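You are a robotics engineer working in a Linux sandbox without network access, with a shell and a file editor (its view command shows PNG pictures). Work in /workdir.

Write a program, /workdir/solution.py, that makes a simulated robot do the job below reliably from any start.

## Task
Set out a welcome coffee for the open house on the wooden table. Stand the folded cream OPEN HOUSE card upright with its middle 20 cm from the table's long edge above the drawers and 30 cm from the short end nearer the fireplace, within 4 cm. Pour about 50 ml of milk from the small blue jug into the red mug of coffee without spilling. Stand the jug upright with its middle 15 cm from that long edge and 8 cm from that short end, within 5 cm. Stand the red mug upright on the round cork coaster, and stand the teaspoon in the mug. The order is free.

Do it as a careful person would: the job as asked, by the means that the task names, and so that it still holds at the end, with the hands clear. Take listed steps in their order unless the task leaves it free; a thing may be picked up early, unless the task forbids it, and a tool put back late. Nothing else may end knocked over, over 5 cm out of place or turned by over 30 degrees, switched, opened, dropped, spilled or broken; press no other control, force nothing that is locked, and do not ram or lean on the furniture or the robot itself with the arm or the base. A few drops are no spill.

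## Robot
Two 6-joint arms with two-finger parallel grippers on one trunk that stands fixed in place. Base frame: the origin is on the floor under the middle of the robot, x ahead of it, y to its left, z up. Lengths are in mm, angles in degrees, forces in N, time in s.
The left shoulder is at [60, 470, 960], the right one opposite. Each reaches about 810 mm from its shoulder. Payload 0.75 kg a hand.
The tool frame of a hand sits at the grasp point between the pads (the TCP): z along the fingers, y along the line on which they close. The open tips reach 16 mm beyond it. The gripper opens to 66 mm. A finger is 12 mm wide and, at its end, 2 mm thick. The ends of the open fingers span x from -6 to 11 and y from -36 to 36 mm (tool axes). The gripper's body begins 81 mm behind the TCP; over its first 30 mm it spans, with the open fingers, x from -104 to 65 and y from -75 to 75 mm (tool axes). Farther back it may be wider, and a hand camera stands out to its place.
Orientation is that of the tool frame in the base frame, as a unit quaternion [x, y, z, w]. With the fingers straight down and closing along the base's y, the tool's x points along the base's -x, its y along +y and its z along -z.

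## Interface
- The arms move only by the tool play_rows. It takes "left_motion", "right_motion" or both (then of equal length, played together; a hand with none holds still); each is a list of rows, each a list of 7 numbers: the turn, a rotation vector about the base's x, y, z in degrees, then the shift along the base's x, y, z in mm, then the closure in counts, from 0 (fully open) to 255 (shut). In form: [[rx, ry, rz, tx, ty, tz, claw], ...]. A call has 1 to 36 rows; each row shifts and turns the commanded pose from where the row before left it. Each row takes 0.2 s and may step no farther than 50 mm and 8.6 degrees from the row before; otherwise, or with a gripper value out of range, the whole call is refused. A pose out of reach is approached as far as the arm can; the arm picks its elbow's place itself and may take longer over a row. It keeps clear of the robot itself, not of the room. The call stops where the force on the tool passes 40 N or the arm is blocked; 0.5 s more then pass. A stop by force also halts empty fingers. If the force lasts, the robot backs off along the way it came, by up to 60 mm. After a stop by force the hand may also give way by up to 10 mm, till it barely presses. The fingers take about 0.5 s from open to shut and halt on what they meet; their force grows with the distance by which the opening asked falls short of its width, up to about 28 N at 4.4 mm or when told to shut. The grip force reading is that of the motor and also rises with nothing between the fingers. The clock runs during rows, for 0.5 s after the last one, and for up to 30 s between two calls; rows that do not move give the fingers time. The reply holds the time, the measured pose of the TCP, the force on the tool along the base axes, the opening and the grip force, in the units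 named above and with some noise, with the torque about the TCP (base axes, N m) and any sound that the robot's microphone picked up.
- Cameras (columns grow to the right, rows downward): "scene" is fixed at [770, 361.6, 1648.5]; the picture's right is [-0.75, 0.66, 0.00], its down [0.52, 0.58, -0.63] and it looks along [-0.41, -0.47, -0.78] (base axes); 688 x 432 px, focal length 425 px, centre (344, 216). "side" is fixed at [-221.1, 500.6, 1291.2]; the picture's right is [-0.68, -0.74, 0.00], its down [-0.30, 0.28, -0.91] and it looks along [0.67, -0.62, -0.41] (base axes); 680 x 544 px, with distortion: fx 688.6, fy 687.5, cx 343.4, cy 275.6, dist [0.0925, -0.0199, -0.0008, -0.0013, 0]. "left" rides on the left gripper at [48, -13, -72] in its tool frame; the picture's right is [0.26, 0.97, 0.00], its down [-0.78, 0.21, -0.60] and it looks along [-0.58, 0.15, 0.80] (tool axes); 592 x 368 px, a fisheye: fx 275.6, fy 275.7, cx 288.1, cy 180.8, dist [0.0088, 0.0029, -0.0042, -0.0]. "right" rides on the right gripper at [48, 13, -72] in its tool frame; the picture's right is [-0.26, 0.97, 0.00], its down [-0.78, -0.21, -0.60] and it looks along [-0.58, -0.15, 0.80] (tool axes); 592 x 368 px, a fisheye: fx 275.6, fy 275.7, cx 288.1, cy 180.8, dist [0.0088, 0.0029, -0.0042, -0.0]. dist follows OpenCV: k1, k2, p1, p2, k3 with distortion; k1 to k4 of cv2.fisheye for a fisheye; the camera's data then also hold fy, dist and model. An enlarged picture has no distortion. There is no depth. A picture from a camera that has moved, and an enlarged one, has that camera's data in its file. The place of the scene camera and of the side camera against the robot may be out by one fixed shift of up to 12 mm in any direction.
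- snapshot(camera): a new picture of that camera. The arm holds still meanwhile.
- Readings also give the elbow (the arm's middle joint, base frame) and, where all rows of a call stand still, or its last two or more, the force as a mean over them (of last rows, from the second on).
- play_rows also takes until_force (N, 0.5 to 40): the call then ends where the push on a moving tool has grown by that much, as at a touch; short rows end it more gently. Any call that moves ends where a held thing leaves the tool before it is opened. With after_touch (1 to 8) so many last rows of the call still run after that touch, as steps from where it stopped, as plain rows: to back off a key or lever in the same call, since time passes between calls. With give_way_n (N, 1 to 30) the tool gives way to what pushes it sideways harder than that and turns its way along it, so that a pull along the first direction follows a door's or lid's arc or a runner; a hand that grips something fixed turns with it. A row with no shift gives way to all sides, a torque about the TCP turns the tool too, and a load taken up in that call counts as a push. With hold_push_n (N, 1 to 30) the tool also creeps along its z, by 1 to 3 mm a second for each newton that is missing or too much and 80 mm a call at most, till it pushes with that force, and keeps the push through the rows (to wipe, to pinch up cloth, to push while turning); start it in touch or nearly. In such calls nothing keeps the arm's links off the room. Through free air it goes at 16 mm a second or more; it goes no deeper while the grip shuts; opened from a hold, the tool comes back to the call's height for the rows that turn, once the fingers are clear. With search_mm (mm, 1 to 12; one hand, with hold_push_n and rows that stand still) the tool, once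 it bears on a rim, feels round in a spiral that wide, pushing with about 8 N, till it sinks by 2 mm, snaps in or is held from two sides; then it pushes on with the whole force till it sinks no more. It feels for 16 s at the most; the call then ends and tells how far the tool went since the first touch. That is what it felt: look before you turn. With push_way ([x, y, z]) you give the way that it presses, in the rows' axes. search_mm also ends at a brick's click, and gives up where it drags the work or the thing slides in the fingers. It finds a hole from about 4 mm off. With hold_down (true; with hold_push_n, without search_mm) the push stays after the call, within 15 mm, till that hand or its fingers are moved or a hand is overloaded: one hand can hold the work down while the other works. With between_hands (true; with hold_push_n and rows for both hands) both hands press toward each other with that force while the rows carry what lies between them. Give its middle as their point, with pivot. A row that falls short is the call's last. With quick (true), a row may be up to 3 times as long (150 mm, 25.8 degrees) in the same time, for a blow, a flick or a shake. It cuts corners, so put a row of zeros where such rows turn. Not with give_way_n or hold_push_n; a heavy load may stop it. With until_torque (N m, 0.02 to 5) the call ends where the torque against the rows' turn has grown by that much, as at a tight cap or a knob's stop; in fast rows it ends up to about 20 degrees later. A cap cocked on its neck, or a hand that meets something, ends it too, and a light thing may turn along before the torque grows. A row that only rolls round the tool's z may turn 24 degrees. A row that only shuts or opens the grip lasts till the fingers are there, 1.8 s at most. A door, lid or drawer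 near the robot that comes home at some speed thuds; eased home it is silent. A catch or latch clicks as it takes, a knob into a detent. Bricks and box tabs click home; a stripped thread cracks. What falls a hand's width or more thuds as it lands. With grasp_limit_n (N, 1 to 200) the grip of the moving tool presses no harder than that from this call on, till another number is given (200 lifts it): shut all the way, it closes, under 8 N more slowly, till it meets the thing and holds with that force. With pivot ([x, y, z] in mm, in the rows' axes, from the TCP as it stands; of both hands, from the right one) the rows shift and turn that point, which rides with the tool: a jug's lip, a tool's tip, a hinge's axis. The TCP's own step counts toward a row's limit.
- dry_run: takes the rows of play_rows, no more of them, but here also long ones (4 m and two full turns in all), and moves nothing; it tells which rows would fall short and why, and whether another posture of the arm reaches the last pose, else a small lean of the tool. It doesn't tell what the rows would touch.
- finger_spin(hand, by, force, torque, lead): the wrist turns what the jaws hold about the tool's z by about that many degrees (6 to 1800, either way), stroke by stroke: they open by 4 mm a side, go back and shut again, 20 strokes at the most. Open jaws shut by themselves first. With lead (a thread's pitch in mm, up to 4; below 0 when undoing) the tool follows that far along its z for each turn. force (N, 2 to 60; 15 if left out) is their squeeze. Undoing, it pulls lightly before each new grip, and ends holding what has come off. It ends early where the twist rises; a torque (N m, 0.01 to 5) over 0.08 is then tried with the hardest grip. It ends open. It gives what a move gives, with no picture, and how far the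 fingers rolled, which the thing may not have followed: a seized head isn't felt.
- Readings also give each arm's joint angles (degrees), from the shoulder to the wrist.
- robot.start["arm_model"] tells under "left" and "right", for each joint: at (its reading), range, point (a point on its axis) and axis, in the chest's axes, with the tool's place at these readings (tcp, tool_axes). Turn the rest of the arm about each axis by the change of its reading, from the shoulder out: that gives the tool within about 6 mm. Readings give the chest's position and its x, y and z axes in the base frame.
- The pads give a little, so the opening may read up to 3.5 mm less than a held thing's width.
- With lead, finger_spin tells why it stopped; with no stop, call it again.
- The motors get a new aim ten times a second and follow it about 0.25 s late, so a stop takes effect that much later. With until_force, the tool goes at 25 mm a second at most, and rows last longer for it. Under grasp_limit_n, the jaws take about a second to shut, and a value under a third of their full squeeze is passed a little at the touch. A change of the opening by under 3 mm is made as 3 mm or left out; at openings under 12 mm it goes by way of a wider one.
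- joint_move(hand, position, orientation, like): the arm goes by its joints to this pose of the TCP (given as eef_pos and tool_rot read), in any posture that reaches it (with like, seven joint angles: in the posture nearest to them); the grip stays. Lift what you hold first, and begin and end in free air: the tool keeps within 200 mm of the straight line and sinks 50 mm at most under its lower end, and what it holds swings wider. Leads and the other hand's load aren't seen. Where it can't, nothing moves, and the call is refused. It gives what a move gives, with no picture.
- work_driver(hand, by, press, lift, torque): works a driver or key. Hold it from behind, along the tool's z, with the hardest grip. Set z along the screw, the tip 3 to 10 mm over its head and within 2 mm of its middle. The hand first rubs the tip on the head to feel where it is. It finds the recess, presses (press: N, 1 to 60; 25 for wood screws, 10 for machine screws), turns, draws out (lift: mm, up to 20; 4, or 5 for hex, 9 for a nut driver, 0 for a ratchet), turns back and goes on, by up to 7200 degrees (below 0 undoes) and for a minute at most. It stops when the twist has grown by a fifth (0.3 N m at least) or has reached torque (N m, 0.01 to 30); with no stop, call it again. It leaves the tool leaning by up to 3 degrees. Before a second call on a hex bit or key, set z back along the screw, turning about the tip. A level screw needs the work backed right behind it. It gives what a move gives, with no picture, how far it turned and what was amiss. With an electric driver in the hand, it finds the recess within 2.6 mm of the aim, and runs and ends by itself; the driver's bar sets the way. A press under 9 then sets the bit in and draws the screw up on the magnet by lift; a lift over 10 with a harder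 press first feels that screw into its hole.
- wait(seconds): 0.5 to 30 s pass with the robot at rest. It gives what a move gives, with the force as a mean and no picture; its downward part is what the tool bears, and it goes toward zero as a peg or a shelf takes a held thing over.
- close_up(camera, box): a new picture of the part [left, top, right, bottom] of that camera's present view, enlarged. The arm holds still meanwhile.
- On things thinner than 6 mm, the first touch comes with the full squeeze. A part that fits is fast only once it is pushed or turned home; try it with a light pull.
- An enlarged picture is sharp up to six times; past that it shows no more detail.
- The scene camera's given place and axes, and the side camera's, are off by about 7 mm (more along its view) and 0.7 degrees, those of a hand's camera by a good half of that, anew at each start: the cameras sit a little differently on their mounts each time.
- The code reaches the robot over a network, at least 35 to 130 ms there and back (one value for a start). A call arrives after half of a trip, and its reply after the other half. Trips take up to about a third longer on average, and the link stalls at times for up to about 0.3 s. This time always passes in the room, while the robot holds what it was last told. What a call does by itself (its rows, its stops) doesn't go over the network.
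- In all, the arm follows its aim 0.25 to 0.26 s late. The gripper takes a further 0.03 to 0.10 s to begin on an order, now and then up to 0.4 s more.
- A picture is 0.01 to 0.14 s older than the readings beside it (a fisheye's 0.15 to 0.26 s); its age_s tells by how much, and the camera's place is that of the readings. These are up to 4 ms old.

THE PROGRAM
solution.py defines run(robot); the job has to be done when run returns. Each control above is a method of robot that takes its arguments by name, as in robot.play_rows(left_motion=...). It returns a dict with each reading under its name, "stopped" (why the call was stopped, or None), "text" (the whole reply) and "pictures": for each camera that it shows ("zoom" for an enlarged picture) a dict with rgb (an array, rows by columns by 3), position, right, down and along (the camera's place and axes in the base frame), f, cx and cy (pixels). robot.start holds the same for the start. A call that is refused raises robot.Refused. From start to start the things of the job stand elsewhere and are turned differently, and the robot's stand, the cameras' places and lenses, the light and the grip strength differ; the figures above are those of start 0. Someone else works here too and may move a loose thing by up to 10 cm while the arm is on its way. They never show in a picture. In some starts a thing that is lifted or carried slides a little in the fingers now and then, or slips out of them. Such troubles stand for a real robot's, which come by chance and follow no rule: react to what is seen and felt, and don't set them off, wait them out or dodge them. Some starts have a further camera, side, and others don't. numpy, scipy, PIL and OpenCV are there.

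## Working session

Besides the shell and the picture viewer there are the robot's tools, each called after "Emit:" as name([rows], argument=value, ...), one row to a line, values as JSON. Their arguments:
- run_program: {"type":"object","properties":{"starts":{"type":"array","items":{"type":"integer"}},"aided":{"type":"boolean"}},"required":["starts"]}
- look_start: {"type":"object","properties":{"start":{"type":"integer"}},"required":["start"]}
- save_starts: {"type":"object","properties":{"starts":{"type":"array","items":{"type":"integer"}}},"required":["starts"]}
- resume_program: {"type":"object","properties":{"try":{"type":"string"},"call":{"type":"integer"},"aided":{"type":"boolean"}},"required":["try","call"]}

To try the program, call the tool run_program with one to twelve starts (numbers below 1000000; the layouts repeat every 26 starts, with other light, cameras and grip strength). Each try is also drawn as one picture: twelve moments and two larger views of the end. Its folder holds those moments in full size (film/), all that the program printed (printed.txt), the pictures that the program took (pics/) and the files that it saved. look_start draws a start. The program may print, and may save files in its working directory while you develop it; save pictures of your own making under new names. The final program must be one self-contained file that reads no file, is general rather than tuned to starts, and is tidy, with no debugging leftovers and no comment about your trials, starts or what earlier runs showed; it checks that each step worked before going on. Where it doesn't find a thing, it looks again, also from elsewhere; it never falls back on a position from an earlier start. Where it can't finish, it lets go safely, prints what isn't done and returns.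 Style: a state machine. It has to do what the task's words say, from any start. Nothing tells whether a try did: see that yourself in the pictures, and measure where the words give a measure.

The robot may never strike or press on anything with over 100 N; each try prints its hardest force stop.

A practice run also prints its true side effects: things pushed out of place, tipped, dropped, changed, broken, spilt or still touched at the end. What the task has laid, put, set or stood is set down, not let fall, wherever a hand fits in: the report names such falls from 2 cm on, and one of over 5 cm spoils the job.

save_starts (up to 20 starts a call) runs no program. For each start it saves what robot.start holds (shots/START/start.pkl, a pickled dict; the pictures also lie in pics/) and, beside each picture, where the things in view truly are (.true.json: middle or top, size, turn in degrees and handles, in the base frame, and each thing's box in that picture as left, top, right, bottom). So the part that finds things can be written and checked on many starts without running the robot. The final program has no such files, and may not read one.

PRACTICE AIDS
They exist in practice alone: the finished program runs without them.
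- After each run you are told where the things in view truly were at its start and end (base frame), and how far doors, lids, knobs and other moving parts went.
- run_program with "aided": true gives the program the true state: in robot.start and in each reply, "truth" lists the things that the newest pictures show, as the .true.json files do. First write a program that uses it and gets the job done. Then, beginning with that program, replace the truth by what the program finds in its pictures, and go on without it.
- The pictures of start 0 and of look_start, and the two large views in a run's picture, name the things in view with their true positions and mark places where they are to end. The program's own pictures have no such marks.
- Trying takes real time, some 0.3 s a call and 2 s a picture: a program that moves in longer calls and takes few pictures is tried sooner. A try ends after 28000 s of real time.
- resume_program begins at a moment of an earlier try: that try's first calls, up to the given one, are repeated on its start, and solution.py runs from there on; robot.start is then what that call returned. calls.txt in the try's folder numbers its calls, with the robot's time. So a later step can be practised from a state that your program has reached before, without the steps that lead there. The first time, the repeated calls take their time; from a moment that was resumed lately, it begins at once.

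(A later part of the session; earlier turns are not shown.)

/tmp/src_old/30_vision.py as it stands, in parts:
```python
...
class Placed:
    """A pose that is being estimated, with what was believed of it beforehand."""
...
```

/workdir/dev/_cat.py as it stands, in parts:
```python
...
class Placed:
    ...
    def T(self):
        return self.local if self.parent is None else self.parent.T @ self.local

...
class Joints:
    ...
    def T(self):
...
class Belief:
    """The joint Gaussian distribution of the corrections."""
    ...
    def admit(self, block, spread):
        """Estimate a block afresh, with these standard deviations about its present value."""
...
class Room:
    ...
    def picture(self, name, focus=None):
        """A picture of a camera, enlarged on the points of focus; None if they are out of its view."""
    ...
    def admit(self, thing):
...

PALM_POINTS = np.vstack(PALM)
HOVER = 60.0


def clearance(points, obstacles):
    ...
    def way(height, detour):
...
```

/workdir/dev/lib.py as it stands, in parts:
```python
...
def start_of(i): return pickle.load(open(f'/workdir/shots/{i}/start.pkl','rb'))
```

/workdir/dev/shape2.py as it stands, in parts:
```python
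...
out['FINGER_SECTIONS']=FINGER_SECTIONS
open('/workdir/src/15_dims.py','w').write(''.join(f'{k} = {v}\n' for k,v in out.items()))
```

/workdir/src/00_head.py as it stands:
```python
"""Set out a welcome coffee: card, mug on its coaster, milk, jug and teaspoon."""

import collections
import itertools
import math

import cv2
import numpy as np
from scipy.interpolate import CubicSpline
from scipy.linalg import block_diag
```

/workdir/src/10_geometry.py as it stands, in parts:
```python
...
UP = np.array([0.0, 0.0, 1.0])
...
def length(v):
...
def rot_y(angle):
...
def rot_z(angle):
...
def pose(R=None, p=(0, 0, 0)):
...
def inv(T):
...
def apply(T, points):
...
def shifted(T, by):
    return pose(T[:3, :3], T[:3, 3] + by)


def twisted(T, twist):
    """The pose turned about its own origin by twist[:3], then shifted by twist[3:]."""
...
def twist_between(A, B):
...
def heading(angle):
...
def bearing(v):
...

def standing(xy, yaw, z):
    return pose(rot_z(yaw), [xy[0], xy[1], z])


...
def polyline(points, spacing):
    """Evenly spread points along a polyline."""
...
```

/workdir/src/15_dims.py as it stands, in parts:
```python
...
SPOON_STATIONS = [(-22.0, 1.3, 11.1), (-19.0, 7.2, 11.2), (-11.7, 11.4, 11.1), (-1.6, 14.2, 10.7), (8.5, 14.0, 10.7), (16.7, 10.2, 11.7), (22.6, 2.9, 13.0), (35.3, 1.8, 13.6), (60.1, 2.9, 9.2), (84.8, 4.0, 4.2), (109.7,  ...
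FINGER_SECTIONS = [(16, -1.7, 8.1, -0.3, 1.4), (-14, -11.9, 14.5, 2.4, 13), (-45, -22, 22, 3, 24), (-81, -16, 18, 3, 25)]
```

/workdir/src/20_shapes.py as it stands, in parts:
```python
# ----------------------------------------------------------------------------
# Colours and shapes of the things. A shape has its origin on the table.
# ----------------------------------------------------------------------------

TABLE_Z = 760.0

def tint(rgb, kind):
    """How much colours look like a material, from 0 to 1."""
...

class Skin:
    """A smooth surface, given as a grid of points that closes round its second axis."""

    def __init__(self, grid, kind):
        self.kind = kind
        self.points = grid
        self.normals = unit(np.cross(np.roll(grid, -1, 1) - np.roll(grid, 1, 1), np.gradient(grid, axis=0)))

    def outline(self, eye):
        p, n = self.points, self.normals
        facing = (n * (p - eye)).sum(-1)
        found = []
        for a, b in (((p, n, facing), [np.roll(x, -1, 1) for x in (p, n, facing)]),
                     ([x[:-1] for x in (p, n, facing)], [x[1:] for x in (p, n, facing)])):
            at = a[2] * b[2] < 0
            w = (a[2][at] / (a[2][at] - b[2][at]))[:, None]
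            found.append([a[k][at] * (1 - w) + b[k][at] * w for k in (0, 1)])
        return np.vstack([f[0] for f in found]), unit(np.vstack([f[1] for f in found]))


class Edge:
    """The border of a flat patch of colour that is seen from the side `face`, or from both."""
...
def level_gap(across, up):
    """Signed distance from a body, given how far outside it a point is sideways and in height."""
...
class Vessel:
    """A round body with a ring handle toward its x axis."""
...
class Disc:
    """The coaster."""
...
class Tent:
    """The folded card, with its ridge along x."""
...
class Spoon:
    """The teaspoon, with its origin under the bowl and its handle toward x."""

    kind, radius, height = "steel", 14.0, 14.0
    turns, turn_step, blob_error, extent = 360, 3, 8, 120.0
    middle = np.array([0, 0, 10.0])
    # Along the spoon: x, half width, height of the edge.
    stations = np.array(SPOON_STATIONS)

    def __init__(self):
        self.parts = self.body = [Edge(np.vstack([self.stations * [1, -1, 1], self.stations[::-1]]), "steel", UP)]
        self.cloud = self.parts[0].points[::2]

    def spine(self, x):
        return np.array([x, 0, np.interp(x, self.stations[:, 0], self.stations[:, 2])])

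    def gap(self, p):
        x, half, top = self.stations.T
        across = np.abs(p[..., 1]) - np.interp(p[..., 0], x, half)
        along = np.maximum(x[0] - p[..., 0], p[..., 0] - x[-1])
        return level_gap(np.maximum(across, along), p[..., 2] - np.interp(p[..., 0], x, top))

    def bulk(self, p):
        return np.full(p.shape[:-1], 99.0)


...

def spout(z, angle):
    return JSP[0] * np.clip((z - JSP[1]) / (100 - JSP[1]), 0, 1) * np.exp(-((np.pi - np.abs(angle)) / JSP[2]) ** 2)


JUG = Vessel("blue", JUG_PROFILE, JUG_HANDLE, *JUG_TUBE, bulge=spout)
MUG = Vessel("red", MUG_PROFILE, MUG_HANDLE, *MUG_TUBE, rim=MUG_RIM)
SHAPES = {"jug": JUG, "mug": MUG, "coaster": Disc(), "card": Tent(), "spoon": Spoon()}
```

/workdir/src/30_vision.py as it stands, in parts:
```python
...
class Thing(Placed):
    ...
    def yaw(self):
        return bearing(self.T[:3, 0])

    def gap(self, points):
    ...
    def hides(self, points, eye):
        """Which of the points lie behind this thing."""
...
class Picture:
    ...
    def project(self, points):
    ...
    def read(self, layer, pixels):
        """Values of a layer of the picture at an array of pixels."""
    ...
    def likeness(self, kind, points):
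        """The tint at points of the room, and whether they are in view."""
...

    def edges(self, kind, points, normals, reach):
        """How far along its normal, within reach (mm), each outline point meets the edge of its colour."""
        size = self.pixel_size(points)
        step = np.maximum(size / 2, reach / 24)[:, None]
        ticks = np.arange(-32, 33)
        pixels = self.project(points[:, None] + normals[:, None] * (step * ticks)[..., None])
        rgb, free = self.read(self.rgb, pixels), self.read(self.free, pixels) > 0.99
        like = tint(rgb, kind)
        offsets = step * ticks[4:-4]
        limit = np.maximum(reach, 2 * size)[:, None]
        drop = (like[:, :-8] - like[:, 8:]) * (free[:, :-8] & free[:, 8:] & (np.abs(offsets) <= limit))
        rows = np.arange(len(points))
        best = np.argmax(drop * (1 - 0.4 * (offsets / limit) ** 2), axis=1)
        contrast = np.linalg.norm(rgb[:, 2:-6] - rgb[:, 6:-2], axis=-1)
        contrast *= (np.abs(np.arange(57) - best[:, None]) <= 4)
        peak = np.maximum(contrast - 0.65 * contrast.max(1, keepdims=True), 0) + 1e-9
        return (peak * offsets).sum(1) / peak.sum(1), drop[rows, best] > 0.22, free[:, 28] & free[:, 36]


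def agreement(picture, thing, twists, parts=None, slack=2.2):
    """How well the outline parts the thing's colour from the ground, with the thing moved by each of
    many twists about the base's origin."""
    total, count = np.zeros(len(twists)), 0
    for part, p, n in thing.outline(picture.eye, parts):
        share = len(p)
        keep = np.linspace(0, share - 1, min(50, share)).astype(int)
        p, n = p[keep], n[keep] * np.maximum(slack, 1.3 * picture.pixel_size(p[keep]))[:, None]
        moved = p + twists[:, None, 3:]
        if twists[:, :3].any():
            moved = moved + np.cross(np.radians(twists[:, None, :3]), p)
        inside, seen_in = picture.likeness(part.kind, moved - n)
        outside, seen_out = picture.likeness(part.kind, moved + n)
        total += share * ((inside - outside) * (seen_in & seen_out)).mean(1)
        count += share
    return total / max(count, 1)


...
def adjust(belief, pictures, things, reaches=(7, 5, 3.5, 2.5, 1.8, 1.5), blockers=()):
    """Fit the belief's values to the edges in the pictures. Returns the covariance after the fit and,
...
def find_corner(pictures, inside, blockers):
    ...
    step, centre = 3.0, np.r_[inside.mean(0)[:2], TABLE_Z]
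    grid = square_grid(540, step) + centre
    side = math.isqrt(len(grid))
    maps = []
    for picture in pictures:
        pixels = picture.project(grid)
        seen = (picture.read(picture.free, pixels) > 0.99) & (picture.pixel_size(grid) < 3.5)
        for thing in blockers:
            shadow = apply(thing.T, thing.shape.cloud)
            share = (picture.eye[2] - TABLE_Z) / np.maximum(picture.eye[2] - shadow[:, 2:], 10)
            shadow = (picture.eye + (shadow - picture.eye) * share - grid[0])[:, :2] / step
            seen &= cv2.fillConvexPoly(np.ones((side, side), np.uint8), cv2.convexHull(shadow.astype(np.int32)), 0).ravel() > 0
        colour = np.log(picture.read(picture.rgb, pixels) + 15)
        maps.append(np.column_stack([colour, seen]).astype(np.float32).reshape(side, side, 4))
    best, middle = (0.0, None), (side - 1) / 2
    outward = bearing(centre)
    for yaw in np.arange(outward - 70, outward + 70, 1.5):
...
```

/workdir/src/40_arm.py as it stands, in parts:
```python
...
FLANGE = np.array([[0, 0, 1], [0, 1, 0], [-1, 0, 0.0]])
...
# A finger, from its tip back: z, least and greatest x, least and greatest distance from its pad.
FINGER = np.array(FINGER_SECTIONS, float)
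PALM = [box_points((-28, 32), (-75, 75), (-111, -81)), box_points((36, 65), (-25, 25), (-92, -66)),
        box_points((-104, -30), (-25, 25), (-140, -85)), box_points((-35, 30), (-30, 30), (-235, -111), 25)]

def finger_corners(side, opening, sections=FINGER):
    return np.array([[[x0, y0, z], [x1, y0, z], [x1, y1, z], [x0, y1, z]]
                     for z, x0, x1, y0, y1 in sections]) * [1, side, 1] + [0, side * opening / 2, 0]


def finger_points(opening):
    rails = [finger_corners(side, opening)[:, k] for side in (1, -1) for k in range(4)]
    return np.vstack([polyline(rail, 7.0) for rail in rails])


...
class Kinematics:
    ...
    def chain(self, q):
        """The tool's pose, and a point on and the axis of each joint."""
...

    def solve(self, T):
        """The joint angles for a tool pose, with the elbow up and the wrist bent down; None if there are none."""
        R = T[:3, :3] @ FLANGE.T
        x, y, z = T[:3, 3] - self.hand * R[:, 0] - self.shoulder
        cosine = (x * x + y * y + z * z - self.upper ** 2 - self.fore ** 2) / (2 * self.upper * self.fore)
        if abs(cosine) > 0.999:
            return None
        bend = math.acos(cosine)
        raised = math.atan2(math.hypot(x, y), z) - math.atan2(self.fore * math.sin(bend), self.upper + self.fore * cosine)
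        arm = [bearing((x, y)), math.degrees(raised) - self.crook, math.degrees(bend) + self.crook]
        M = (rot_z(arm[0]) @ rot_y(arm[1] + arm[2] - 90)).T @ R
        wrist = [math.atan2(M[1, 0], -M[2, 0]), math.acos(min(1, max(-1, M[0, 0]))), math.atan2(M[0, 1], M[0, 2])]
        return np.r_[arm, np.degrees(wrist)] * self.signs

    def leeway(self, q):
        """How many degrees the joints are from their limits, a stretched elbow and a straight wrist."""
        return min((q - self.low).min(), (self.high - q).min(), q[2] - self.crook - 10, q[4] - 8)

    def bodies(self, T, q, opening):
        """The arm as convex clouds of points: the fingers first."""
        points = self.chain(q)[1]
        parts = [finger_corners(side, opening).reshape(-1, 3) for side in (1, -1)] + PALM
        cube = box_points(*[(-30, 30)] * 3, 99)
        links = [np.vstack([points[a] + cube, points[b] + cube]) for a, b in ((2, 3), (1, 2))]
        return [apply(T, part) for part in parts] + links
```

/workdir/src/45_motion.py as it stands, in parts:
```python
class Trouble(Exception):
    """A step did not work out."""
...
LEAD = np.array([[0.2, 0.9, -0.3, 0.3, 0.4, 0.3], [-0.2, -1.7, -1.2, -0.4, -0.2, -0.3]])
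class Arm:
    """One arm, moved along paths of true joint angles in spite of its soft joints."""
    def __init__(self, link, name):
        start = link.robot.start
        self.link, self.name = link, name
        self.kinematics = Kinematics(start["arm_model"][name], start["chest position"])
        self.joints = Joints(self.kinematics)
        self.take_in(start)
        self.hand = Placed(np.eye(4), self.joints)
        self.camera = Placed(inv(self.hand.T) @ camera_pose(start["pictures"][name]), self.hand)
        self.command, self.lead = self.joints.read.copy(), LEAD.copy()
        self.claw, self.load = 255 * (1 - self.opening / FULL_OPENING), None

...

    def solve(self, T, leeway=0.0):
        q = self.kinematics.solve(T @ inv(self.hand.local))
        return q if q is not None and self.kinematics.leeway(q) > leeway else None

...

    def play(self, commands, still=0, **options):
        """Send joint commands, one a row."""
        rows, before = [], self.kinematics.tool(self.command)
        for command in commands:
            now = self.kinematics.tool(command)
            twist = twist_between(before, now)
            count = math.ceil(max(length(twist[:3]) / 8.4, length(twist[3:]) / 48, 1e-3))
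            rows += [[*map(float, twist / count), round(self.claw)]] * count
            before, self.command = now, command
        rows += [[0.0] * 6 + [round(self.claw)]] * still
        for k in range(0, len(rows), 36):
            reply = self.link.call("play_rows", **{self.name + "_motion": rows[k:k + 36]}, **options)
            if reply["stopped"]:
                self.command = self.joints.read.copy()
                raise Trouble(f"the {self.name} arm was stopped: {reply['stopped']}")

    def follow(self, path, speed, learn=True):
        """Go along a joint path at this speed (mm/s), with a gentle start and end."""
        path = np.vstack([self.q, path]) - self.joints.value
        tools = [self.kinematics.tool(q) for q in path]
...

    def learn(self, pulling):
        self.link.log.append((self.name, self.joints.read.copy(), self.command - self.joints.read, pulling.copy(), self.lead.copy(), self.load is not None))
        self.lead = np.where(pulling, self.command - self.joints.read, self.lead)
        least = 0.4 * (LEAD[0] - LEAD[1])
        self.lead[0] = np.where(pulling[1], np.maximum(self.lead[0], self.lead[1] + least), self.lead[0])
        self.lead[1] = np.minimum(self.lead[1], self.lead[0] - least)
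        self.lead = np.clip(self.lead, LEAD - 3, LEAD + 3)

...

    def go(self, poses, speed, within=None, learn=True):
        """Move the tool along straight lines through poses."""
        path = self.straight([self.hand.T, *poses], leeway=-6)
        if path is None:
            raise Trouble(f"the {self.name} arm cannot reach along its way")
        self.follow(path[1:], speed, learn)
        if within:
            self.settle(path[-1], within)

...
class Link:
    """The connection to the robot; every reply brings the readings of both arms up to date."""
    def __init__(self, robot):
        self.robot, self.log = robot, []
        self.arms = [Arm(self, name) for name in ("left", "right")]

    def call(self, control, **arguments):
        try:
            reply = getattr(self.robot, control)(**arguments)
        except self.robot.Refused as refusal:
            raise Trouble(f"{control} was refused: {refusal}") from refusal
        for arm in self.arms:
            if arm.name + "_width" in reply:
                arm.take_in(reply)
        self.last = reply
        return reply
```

View /workdir/m1.png

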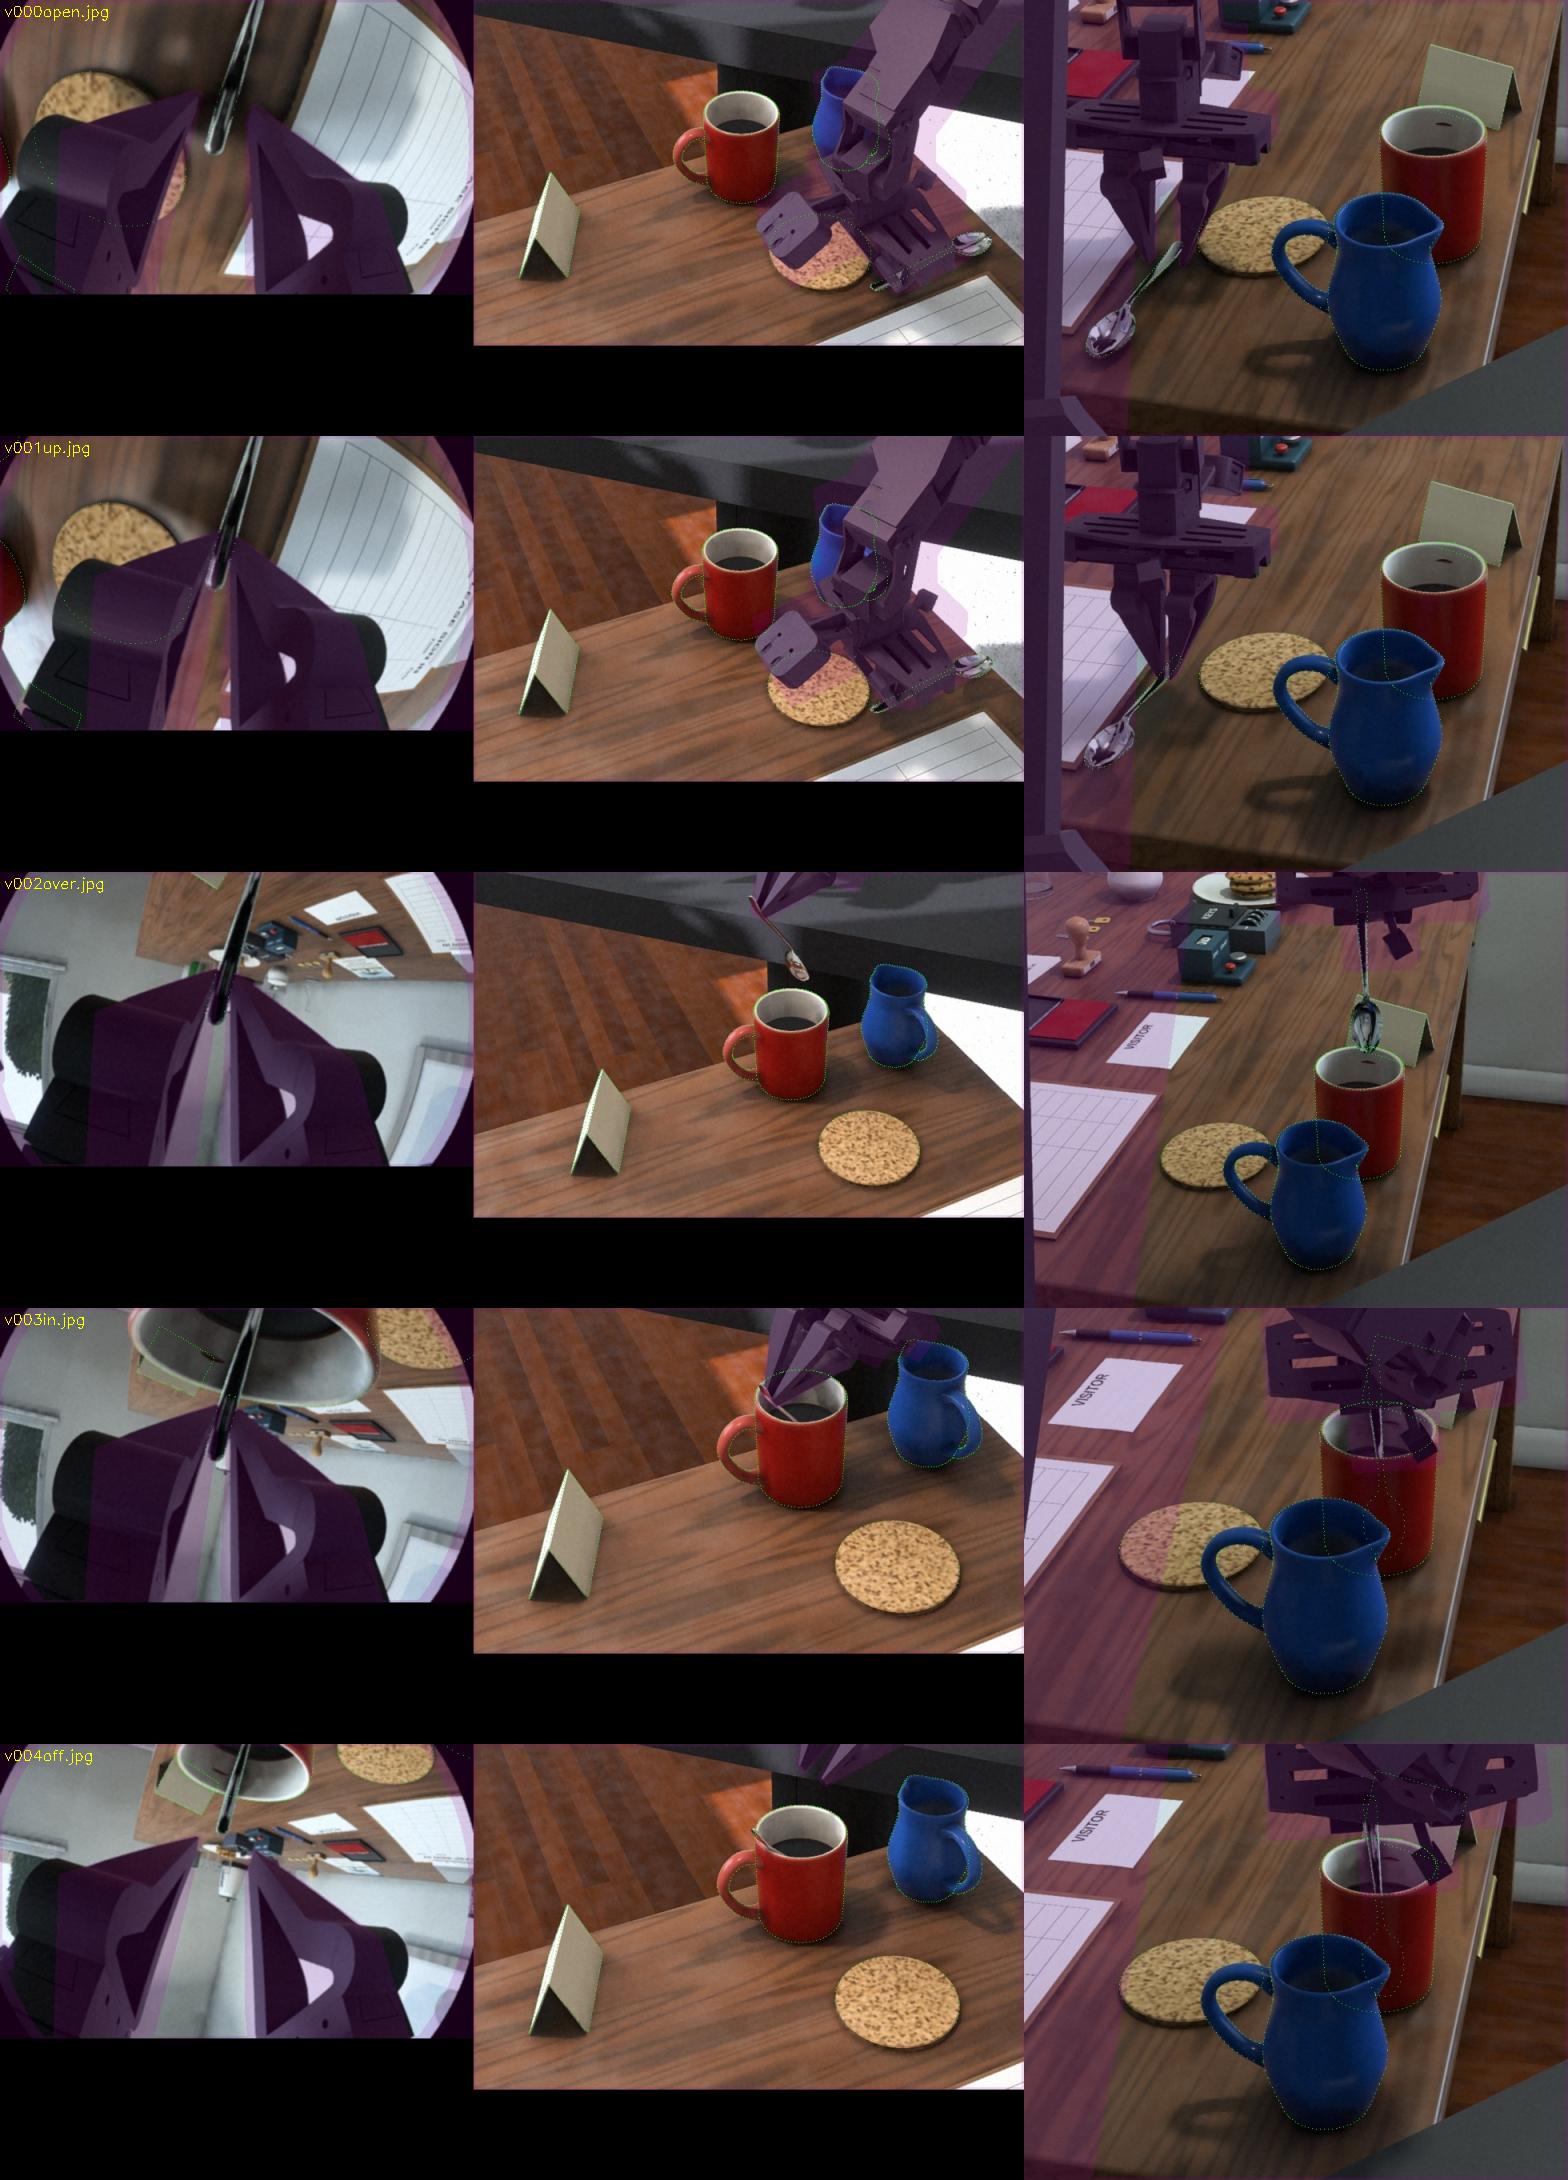

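```bash
cd /workdir; cp -r src src_old; ls runs/012_start5/pics | sed -n '1,12p'; head -5 runs/012_start5/calls.txt
python - <<'E'
import re
def sub(path, old, new, count=1):
    s=open(path).read(); assert old in s, (path, old[:60]); open(path,'w').write(s.replace(old,new,count))

sub('src/00_head.py','from scipy.linalg import block_diag\n','from scipy.linalg import block_diag\nfrom scipy.spatial.distance import cdist\n')
sub('src/10_geometry.py','''    return pose(T[:3, :3], T[:3, 3] + by)
''','''    return pose(None, by) @ T


def backed(T, distance):
    return T @ pose(None, [0, 0, -distance])
''')
sub('src/10_geometry.py','''def standing(xy, yaw, z):''','''def yaw_of(T):
    return np.degrees(np.arctan2(T[..., 1, 0], T[..., 0, 0]))


def standing(xy, yaw, z):''')

# ---- shapes: merge the dimensions
import os
os.remove('src/15_dims.py')
sub('src/20_shapes.py','''    kind, radius, height = "steel", 14.0, 14.0
    turns, turn_step, blob_error, extent = 360, 3, 8, 120.0
    middle = np.array([0, 0, 10.0])
    # Along the spoon: x, half width, height of the edge.
    stations = np.array(SPOON_STATIONS)

    def __init__(self):
        self.parts = self.body = [Edge(np.vstack([self.stations * [1, -1, 1], self.stations[::-1]]), "steel", UP)]
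        self.cloud = self.parts[0].points[::2]

    def spine(self, x):
        return np.array([x, 0, np.interp(x, self.stations[:, 0], self.stations[:, 2])])

    def gap(self, p):
        x, half, top = self.stations.T
        across = np.abs(p[..., 1]) - np.interp(p[..., 0], x, half)
        along = np.maximum(x[0] - p[..., 0], p[..., 0] - x[-1])
        return level_gap(np.maximum(across, along), p[..., 2] - np.interp(p[..., 0], x, top))
''','''    radius, height = 14.0, 14.0
    turns, turn_step, blob_error, extent = 360, 3, 8, 120.0
    middle, tip = np.array([0, 0, 10.0]), np.array([-22, 0, 11.0])
    # Along the spoon: x, half width, height of the edge.
    stations = np.array([(-22.0, 1.3, 11.1), (-19.0, 7.2, 11.2), (-11.7, 11.4, 11.1), (-1.6, 14.2, 10.7),
                         (8.5, 14.0, 10.7), (16.7, 10.2, 11.7), (22.6, 2.9, 13.0), (35.3, 1.8, 13.6), (60.1, 2.9, 9.2),
                         (84.8, 4.0, 4.2), (109.7, 4.6, 1.9), (115.7, 4.1, 2.7), (117.6, 1.6, 3.1)])

    def __init__(self, kind, shown_from=-22):
        self.kind = kind
        shown = self.stations[self.stations[:, 0] >= shown_from]
        self.parts = self.body = [Edge(np.vstack([shown * [1, -1, 1], shown[::-1]]), kind)]
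        self.cloud = np.vstack([self.parts[0].points[::2], shown[:1] * [1, 0, 0]])

    def gap(self, p):
        x, half, top = self.stations.T
        across = np.abs(p[..., 1]) - np.interp(p[..., 0], x, half)
        along = np.maximum(x[0] - p[..., 0], p[..., 0] - x[-1])
        return level_gap(np.maximum(across, along), np.abs(p[..., 2] - np.interp(p[..., 0], x, top) + 3) - 3)
''')
s=open('src/20_shapes.py').read()
s=s[:s.index('def spout')]+'''def spout(z, angle):
    return 8.5 * np.clip((z - 81.8) / 18.2, 0, 1) * np.exp(-((np.pi - np.abs(angle)) / 0.34) ** 2)


# Profiles are pairs of height and radius; handles are pairs of distance from the axis and height.
JUG = Vessel("blue",
             profile=[(0, 23.0), (0.3, 26.1), (1.5, 27.5), (10, 30.5), (20, 33.9), (30, 36.7), (38, 37.5), (46, 36.4),
                      (56, 34.2), (66, 31.9), (76, 30.0), (84, 29.7), (92, 30.2), (98.5, 31.1), (99.7, 30.9), (100, 29.0)],
             handle=[(33.0, 29.8), (50.4, 33.0), (60.5, 42.9), (69.3, 56.6), (68.9, 74.4), (53.3, 87.0), (30.0, 83.0)],
             thick=4.3, wide=6.6, bulge=spout)
MUG = Vessel("red",
             profile=[(0, 32.0), (0.5, 34.8), (2, 37.0), (5, 38.0), (20, 38.3), (50, 38.9), (93, 39.6), (94.6, 39.5),
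                      (95, 37.0)],
             handle=[(37.3, 21.4), (54.6, 24.4), (65.4, 39.0), (70.8, 52.0), (69.0, 67.2), (57.1, 79.9), (38.0, 76.2)],
             thick=4.6, wide=7.3, rim=38.5)
JUG_LIP, MUG_BORE, MUG_FLOOR = np.array([-39.0, 0, 100]), 35.5, 7.0
SHAPES = {"jug": JUG, "mug": MUG, "coaster": Disc(), "card": Tent(), "spoon": Spoon("steel")}
# Off the table the spoon mirrors whatever is round it, and in the mug only its handle shows.
HELD_SPOON, DIPPED_SPOON = Spoon("shiny"), Spoon("shiny", shown_from=60)


def spoon_in_mug(turn, slope, foot=None):
    """The spoon's pose in the mug, leaning toward `turn` with its tip `foot` behind the middle of the floor.
    Without `foot` it rests on the rim."""
    if foot is None:
        foot = (MUG.height - MUG_FLOOR) * math.tan(math.radians(slope)) - MUG_BORE + 8
    R = rot_y(slope - 90)
    return pose(rot_z(turn)) @ pose(R, [-foot, 0, MUG_FLOOR + 1] - R @ Spoon.tip)


'''
open('src/20_shapes.py','w').write(s)
sub('src/20_shapes.py','''class Skin:''','''def contrast(inside, outside, kind):
    """How much two colours look like the inner and the outer side of a material's outline, up to 1."""
    if kind == "shiny":
        return np.minimum(np.abs(np.log((inside + 20) / (outside + 20))).max(-1) / 0.7, 1)
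    return tint(inside, kind) - tint(outside, kind)


class Skin:''')

# ---- vision
sub('src/30_vision.py','''        return bearing(self.T[:3, 0])
''','''        return yaw_of(self.T)

    @property
    def cloud(self):
        return apply(self.T, self.shape.cloud)
''')
sub('src/30_vision.py','''    def edges(self, kind''','''    def parted(self, kind, inside, outside):
        """The contrast between pairs of points on the two sides of an outline; zero where they are out of view."""
        if kind == "shiny":
            pixels = self.project(np.stack([inside, outside]))
            return contrast(*self.read(self.rgb, pixels), kind) * (self.read(self.free, pixels) > 0.99).all(0)
        like, seen = self.likeness(kind, np.stack([inside, outside]))
        return (like[0] - like[1]) * seen.all(0)

    def edges(self, kind''')
sub('src/30_vision.py','''        like = tint(rgb, kind)
        offsets''','''        offsets''')
sub('src/30_vision.py','''        drop = (like[:, :-8] - like[:, 8:]) * (free''','''        drop = contrast(rgb[:, :-8], rgb[:, 8:], kind) * (free''')
sub('src/30_vision.py','''        contrast = np.linalg.norm(rgb[:, 2:-6] - rgb[:, 6:-2], axis=-1)
        contrast *= (np.abs(np.arange(57) - best[:, None]) <= 4)
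        peak = np.maximum(contrast - 0.65 * contrast.max(1, keepdims=True), 0) + 1e-9
''','''        slope = np.linalg.norm(rgb[:, 2:-6] - rgb[:, 6:-2], axis=-1) * (np.abs(np.arange(57) - best[:, None]) <= 4)
        peak = np.maximum(slope - 0.65 * slope.max(1, keepdims=True), 0) + 1e-9
''')
sub('src/30_vision.py','''        inside, seen_in = picture.likeness(part.kind, moved - n)
        outside, seen_out = picture.likeness(part.kind, moved + n)
        total += share * ((inside - outside) * (seen_in & seen_out)).mean(1)
''','''        total += share * picture.parted(part.kind, moved - n, moved + n).mean(1)
''')
sub('src/30_vision.py','shadow = apply(thing.T, thing.shape.cloud)','shadow = thing.cloud')
s=open('src/30_vision.py').read().rstrip()+'''


LEVELS = np.arange(30, 88, 0.25)


def waterline(picture, mug, blockers):
    """For each of the levels, how clearly the mug's far wall changes there from the drink to bare china."""
    picture.camera, mug, belief = Placed(picture.T), Thing(MUG, mug.T), Belief()
    belief.admit(mug, [0.3, 0.3, 1, 2, 2, 2])
    adjust(belief, [picture], [mug], (4, 2.5, 1.5, 1))
    eye = apply(inv(mug.T), picture.eye)
    ring = np.array([MUG_BORE * heading(bearing(eye) + a) for a in range(116, 245, 4)])
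    wall = ring + np.arange(LEVELS[0] - 1, LEVELS[-1] + 1.1, 0.25)[:, None, None] * UP
    mouth = wall + (eye - wall) * (MUG.height - wall[..., 2:]) / (eye[2] - wall[..., 2:])
    points = apply(mug.T, wall)
    pixels = picture.project(points)
    seen = (np.hypot(mouth[..., 0], mouth[..., 1]) < MUG_BORE - 1.5) & (picture.read(picture.free, pixels) > 0.99)
    for thing in blockers:
        hidden = thing.hides(points[::8].reshape(-1, 3), picture.eye).reshape(-1, len(ring))
        seen &= ~np.repeat(hidden, 8, 0)[:len(wall)]
    if not seen[-24:].any():
        return np.zeros(len(LEVELS))
    red, _, blue = np.moveaxis(np.log(picture.read(picture.rgb, pixels) + 20), -1, 0)
    warm = red - blue
    china = np.median(warm[-24:][seen[-24:]])
    step = np.clip(np.maximum((warm[:-8] - warm[8:]) / 0.25, (blue[8:] - blue[:-8]) / 0.8), 0, 1)
    return (step * np.clip(1.6 - np.abs(warm[8:] - china) / 0.2, 0, 1) * seen[8:] * seen[:-8]).mean(1)


'''
open('src/30_vision.py','w').write(s)

# ---- arm
sub('src/40_arm.py','FINGER = np.array(FINGER_SECTIONS, float)','FINGER = np.array([(16, -1.7, 8.1, -0.3, 1.4), (-14, -11.9, 14.5, 2.4, 13), (-45, -22, 22, 3, 24), (-81, -16, 18, 3, 25)])')
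sub('src/40_arm.py','''

def finger_corners''','''PALM_POINTS = np.vstack(PALM)


def finger_corners''')
sub('src/40_arm.py','''def finger_points(opening):
''','''@functools.cache
def finger_points(opening):
''')
sub('src/00_head.py','import itertools\n','import functools\nimport itertools\n')
s=open('src/40_arm.py').read()
a=s.index('    def solve(self, T):'); b=s.index('    def bodies(')
s=s[:a]+'''    def solve(self, T):
        """The joint angles for tool poses, with the elbow up and the wrist bent down; NaN where there are none."""
        R = T[..., :3, :3] @ FLANGE.T
        x, y, z = np.moveaxis(T[..., :3, 3] - self.hand * R[..., 0] - self.shoulder, -1, 0)
        cosine = (x * x + y * y + z * z - self.upper ** 2 - self.fore ** 2) / (2 * self.upper * self.fore)
        bend = np.arccos(np.where(np.abs(cosine) < 0.999, cosine, np.nan))
        raised = np.arctan2(np.hypot(x, y), z) - np.arctan2(self.fore * np.sin(bend), self.upper + self.fore * cosine)
        waist = np.arctan2(y, x)
        cw, sw, cp, sp = (f(a)[..., None] for a in (waist, raised + bend - np.pi / 2) for f in (np.cos, np.sin))
        outward, across = cw * R[..., 0, :] + sw * R[..., 1, :], cw * R[..., 1, :] - sw * R[..., 0, :]
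        along, above = cp * outward - sp * R[..., 2, :], sp * outward + cp * R[..., 2, :]
        wrist = [np.arctan2(across[..., 0], -above[..., 0]), np.arccos(np.clip(along[..., 0], -1, 1)),
                 np.arctan2(along[..., 1], along[..., 2])]
        return (np.degrees(np.stack([waist, raised, bend, *wrist], -1)) + [0, -self.crook, self.crook, 0, 0, 0]) * self.signs

    def leeway(self, q):
        """How many degrees the joints are from their limits, a stretched elbow and a straight wrist."""
        low = np.maximum(self.low, [-np.inf, -np.inf, self.crook + 10, -np.inf, 8, -np.inf])
        return np.nan_to_num(np.minimum(q - low, self.high - q).min(-1), nan=-99)

    def skeleton(self, q):
        """Points spread over the hand and along the arm's links."""
        tool, points, _ = self.chain(q)
        return np.vstack([apply(tool, np.vstack([PALM_POINTS[::5], finger_points(40)[::8]])), polyline(points[1:4], 30)])

'''+s[b:]
open('src/40_arm.py','w').write(s)

# ---- motion
s=open('src/45_motion.py').read()
a=s.index('    def solve(self, T, leeway'); b=s.index('    def play(')
s=s[:a]+'''    def solve(self, T):
        return self.kinematics.solve(T @ inv(self.hand.local))

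    def leeway(self, T):
        return self.kinematics.leeway(self.solve(T))

    def straight(self, poses, leeway, spacing=12.0):
        """The joint path along straight lines through tool poses; None if the arm cannot follow it."""
        steps = [poses[0]]
        for A, B in zip(poses, poses[1:]):
            twist = twist_between(A, B)
            count = math.ceil(max(length(twist[3:]), 3 * length(twist[:3]), 1) / spacing)
            steps += [twisted(A, twist * k / count) for k in range(1, count + 1)]
        path = self.solve(np.array(steps))
        if self.kinematics.leeway(path[1:]).min() > leeway and np.abs(np.diff(path, axis=0)).max() < 2.5 * spacing:
            return path
        return None

'''+s[b:]
s=s.replace('''                raise Trouble(f"the {self.name} arm was stopped: {reply['stopped']}")
''','''                raise Trouble(f"the {self.name} arm was stopped: {reply['stopped']}")
            if "out of reach" in reply["text"]:
                self.command = self.joints.read + self.lead.mean(0)
                raise Trouble(f"the {self.name} arm fell short of its aim")
''')
s=s.replace('''    def learn(self, pulling):
        self.link.log.append((self.name, self.joints.read.copy(), self.command - self.joints.read, pulling.copy(), self.lead.copy(), self.load is not None))
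''','''    def learn(self, pulling):
        """Take the present lead of the joints that were last pulled one way as their lead for that way."""
''')
s=s.replace('''    def go(self, poses''','''    def relax(self):
        """Stand still with the command drawn back from the joints' lead, so that the arm does not creep."""
        limit = (LEAD[0] - LEAD[1]) / 4
        self.play([self.command + np.clip(self.joints.read + self.lead.mean(0) - self.command, -limit, limit)], still=1)

    def go(self, poses''')
s=s.replace("self.robot, self.log = robot, []","self.robot = robot").replace("        self.last = reply\n","")
s=s.replace('''        self.arms = [Arm(self, name) for name in ("left", "right")]
''','''        self.arms = [Arm(self, name) for name in ("left", "right")]
        self.arms[0].other, self.arms[1].other = self.arms[::-1]
''')
s=s.replace("self.link, self.name = link, name","self.link, self.name, self.other = link, name, None")
s='''# ----------------------------------------------------------------------------
# Motion.
# ----------------------------------------------------------------------------

'''+s
open('src/45_motion.py','w').write(s)
E
cd dev; OMP_NUM_THREADS=1 python - <<'E'
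from lib import *
class F:
    def __init__(s,st): s.start=st
link=Link(F(start_of(0)))
for arm in link.arms:
    k=arm.kinematics; rng=np.random.default_rng(0)
    qs=rng.uniform([-90,-30,-20,-170,10,-170],[90,60,100,170,110,170],(500,6)); T=np.array([k.tool(q) for q in qs]); s=k.solve(T)
    print(np.isnan(s).any(1).sum(), np.nanpercentile(np.abs(s-qs).max(1),[50,90,100]), k.low,k.high,k.crook, k.solve(T[0]),qs[0],k.leeway(s[0]))
    t=time.time(); [k.solve(T[0]) for _ in range(1000)]; print(time.time()-t)
E
```

```text
000_left.json
000_left.png
000_right.json
000_right.png
000_scene.json
000_scene.png
000_side.json
000_side.png
005_zoom.json
005_zoom.png
006_zoom.json
006_zoom.png
1 4.0 s play_rows
2 8.1 s play_rows
3 9.2 s wait
4 9.4 s close_up
5 9.5 s close_up
18 [  0.   62.3 346.3] [-175. -104.    2. -175. -105. -175.] [175.  70. 178. 175. 126. 175.] 11.23117979560858 [-155.3  -16.7   37.5   15.6   91.3  140.3] [  24.7   -5.7  -15.1 -164.4   91.3  140.3] 16.314356923265166
0.06977033615112305
18 [  0.   62.3 346.3] [-175. -104.    2. -175. -105. -175.] [175.  70. 178. 175. 126. 175.] 11.229178591839485 [-155.3  -16.7   37.5   15.6   91.3  140.3] [  24.7   -5.7  -15.1 -164.4   91.3  140.3] 16.312355719496253
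0.06525635719299316
```

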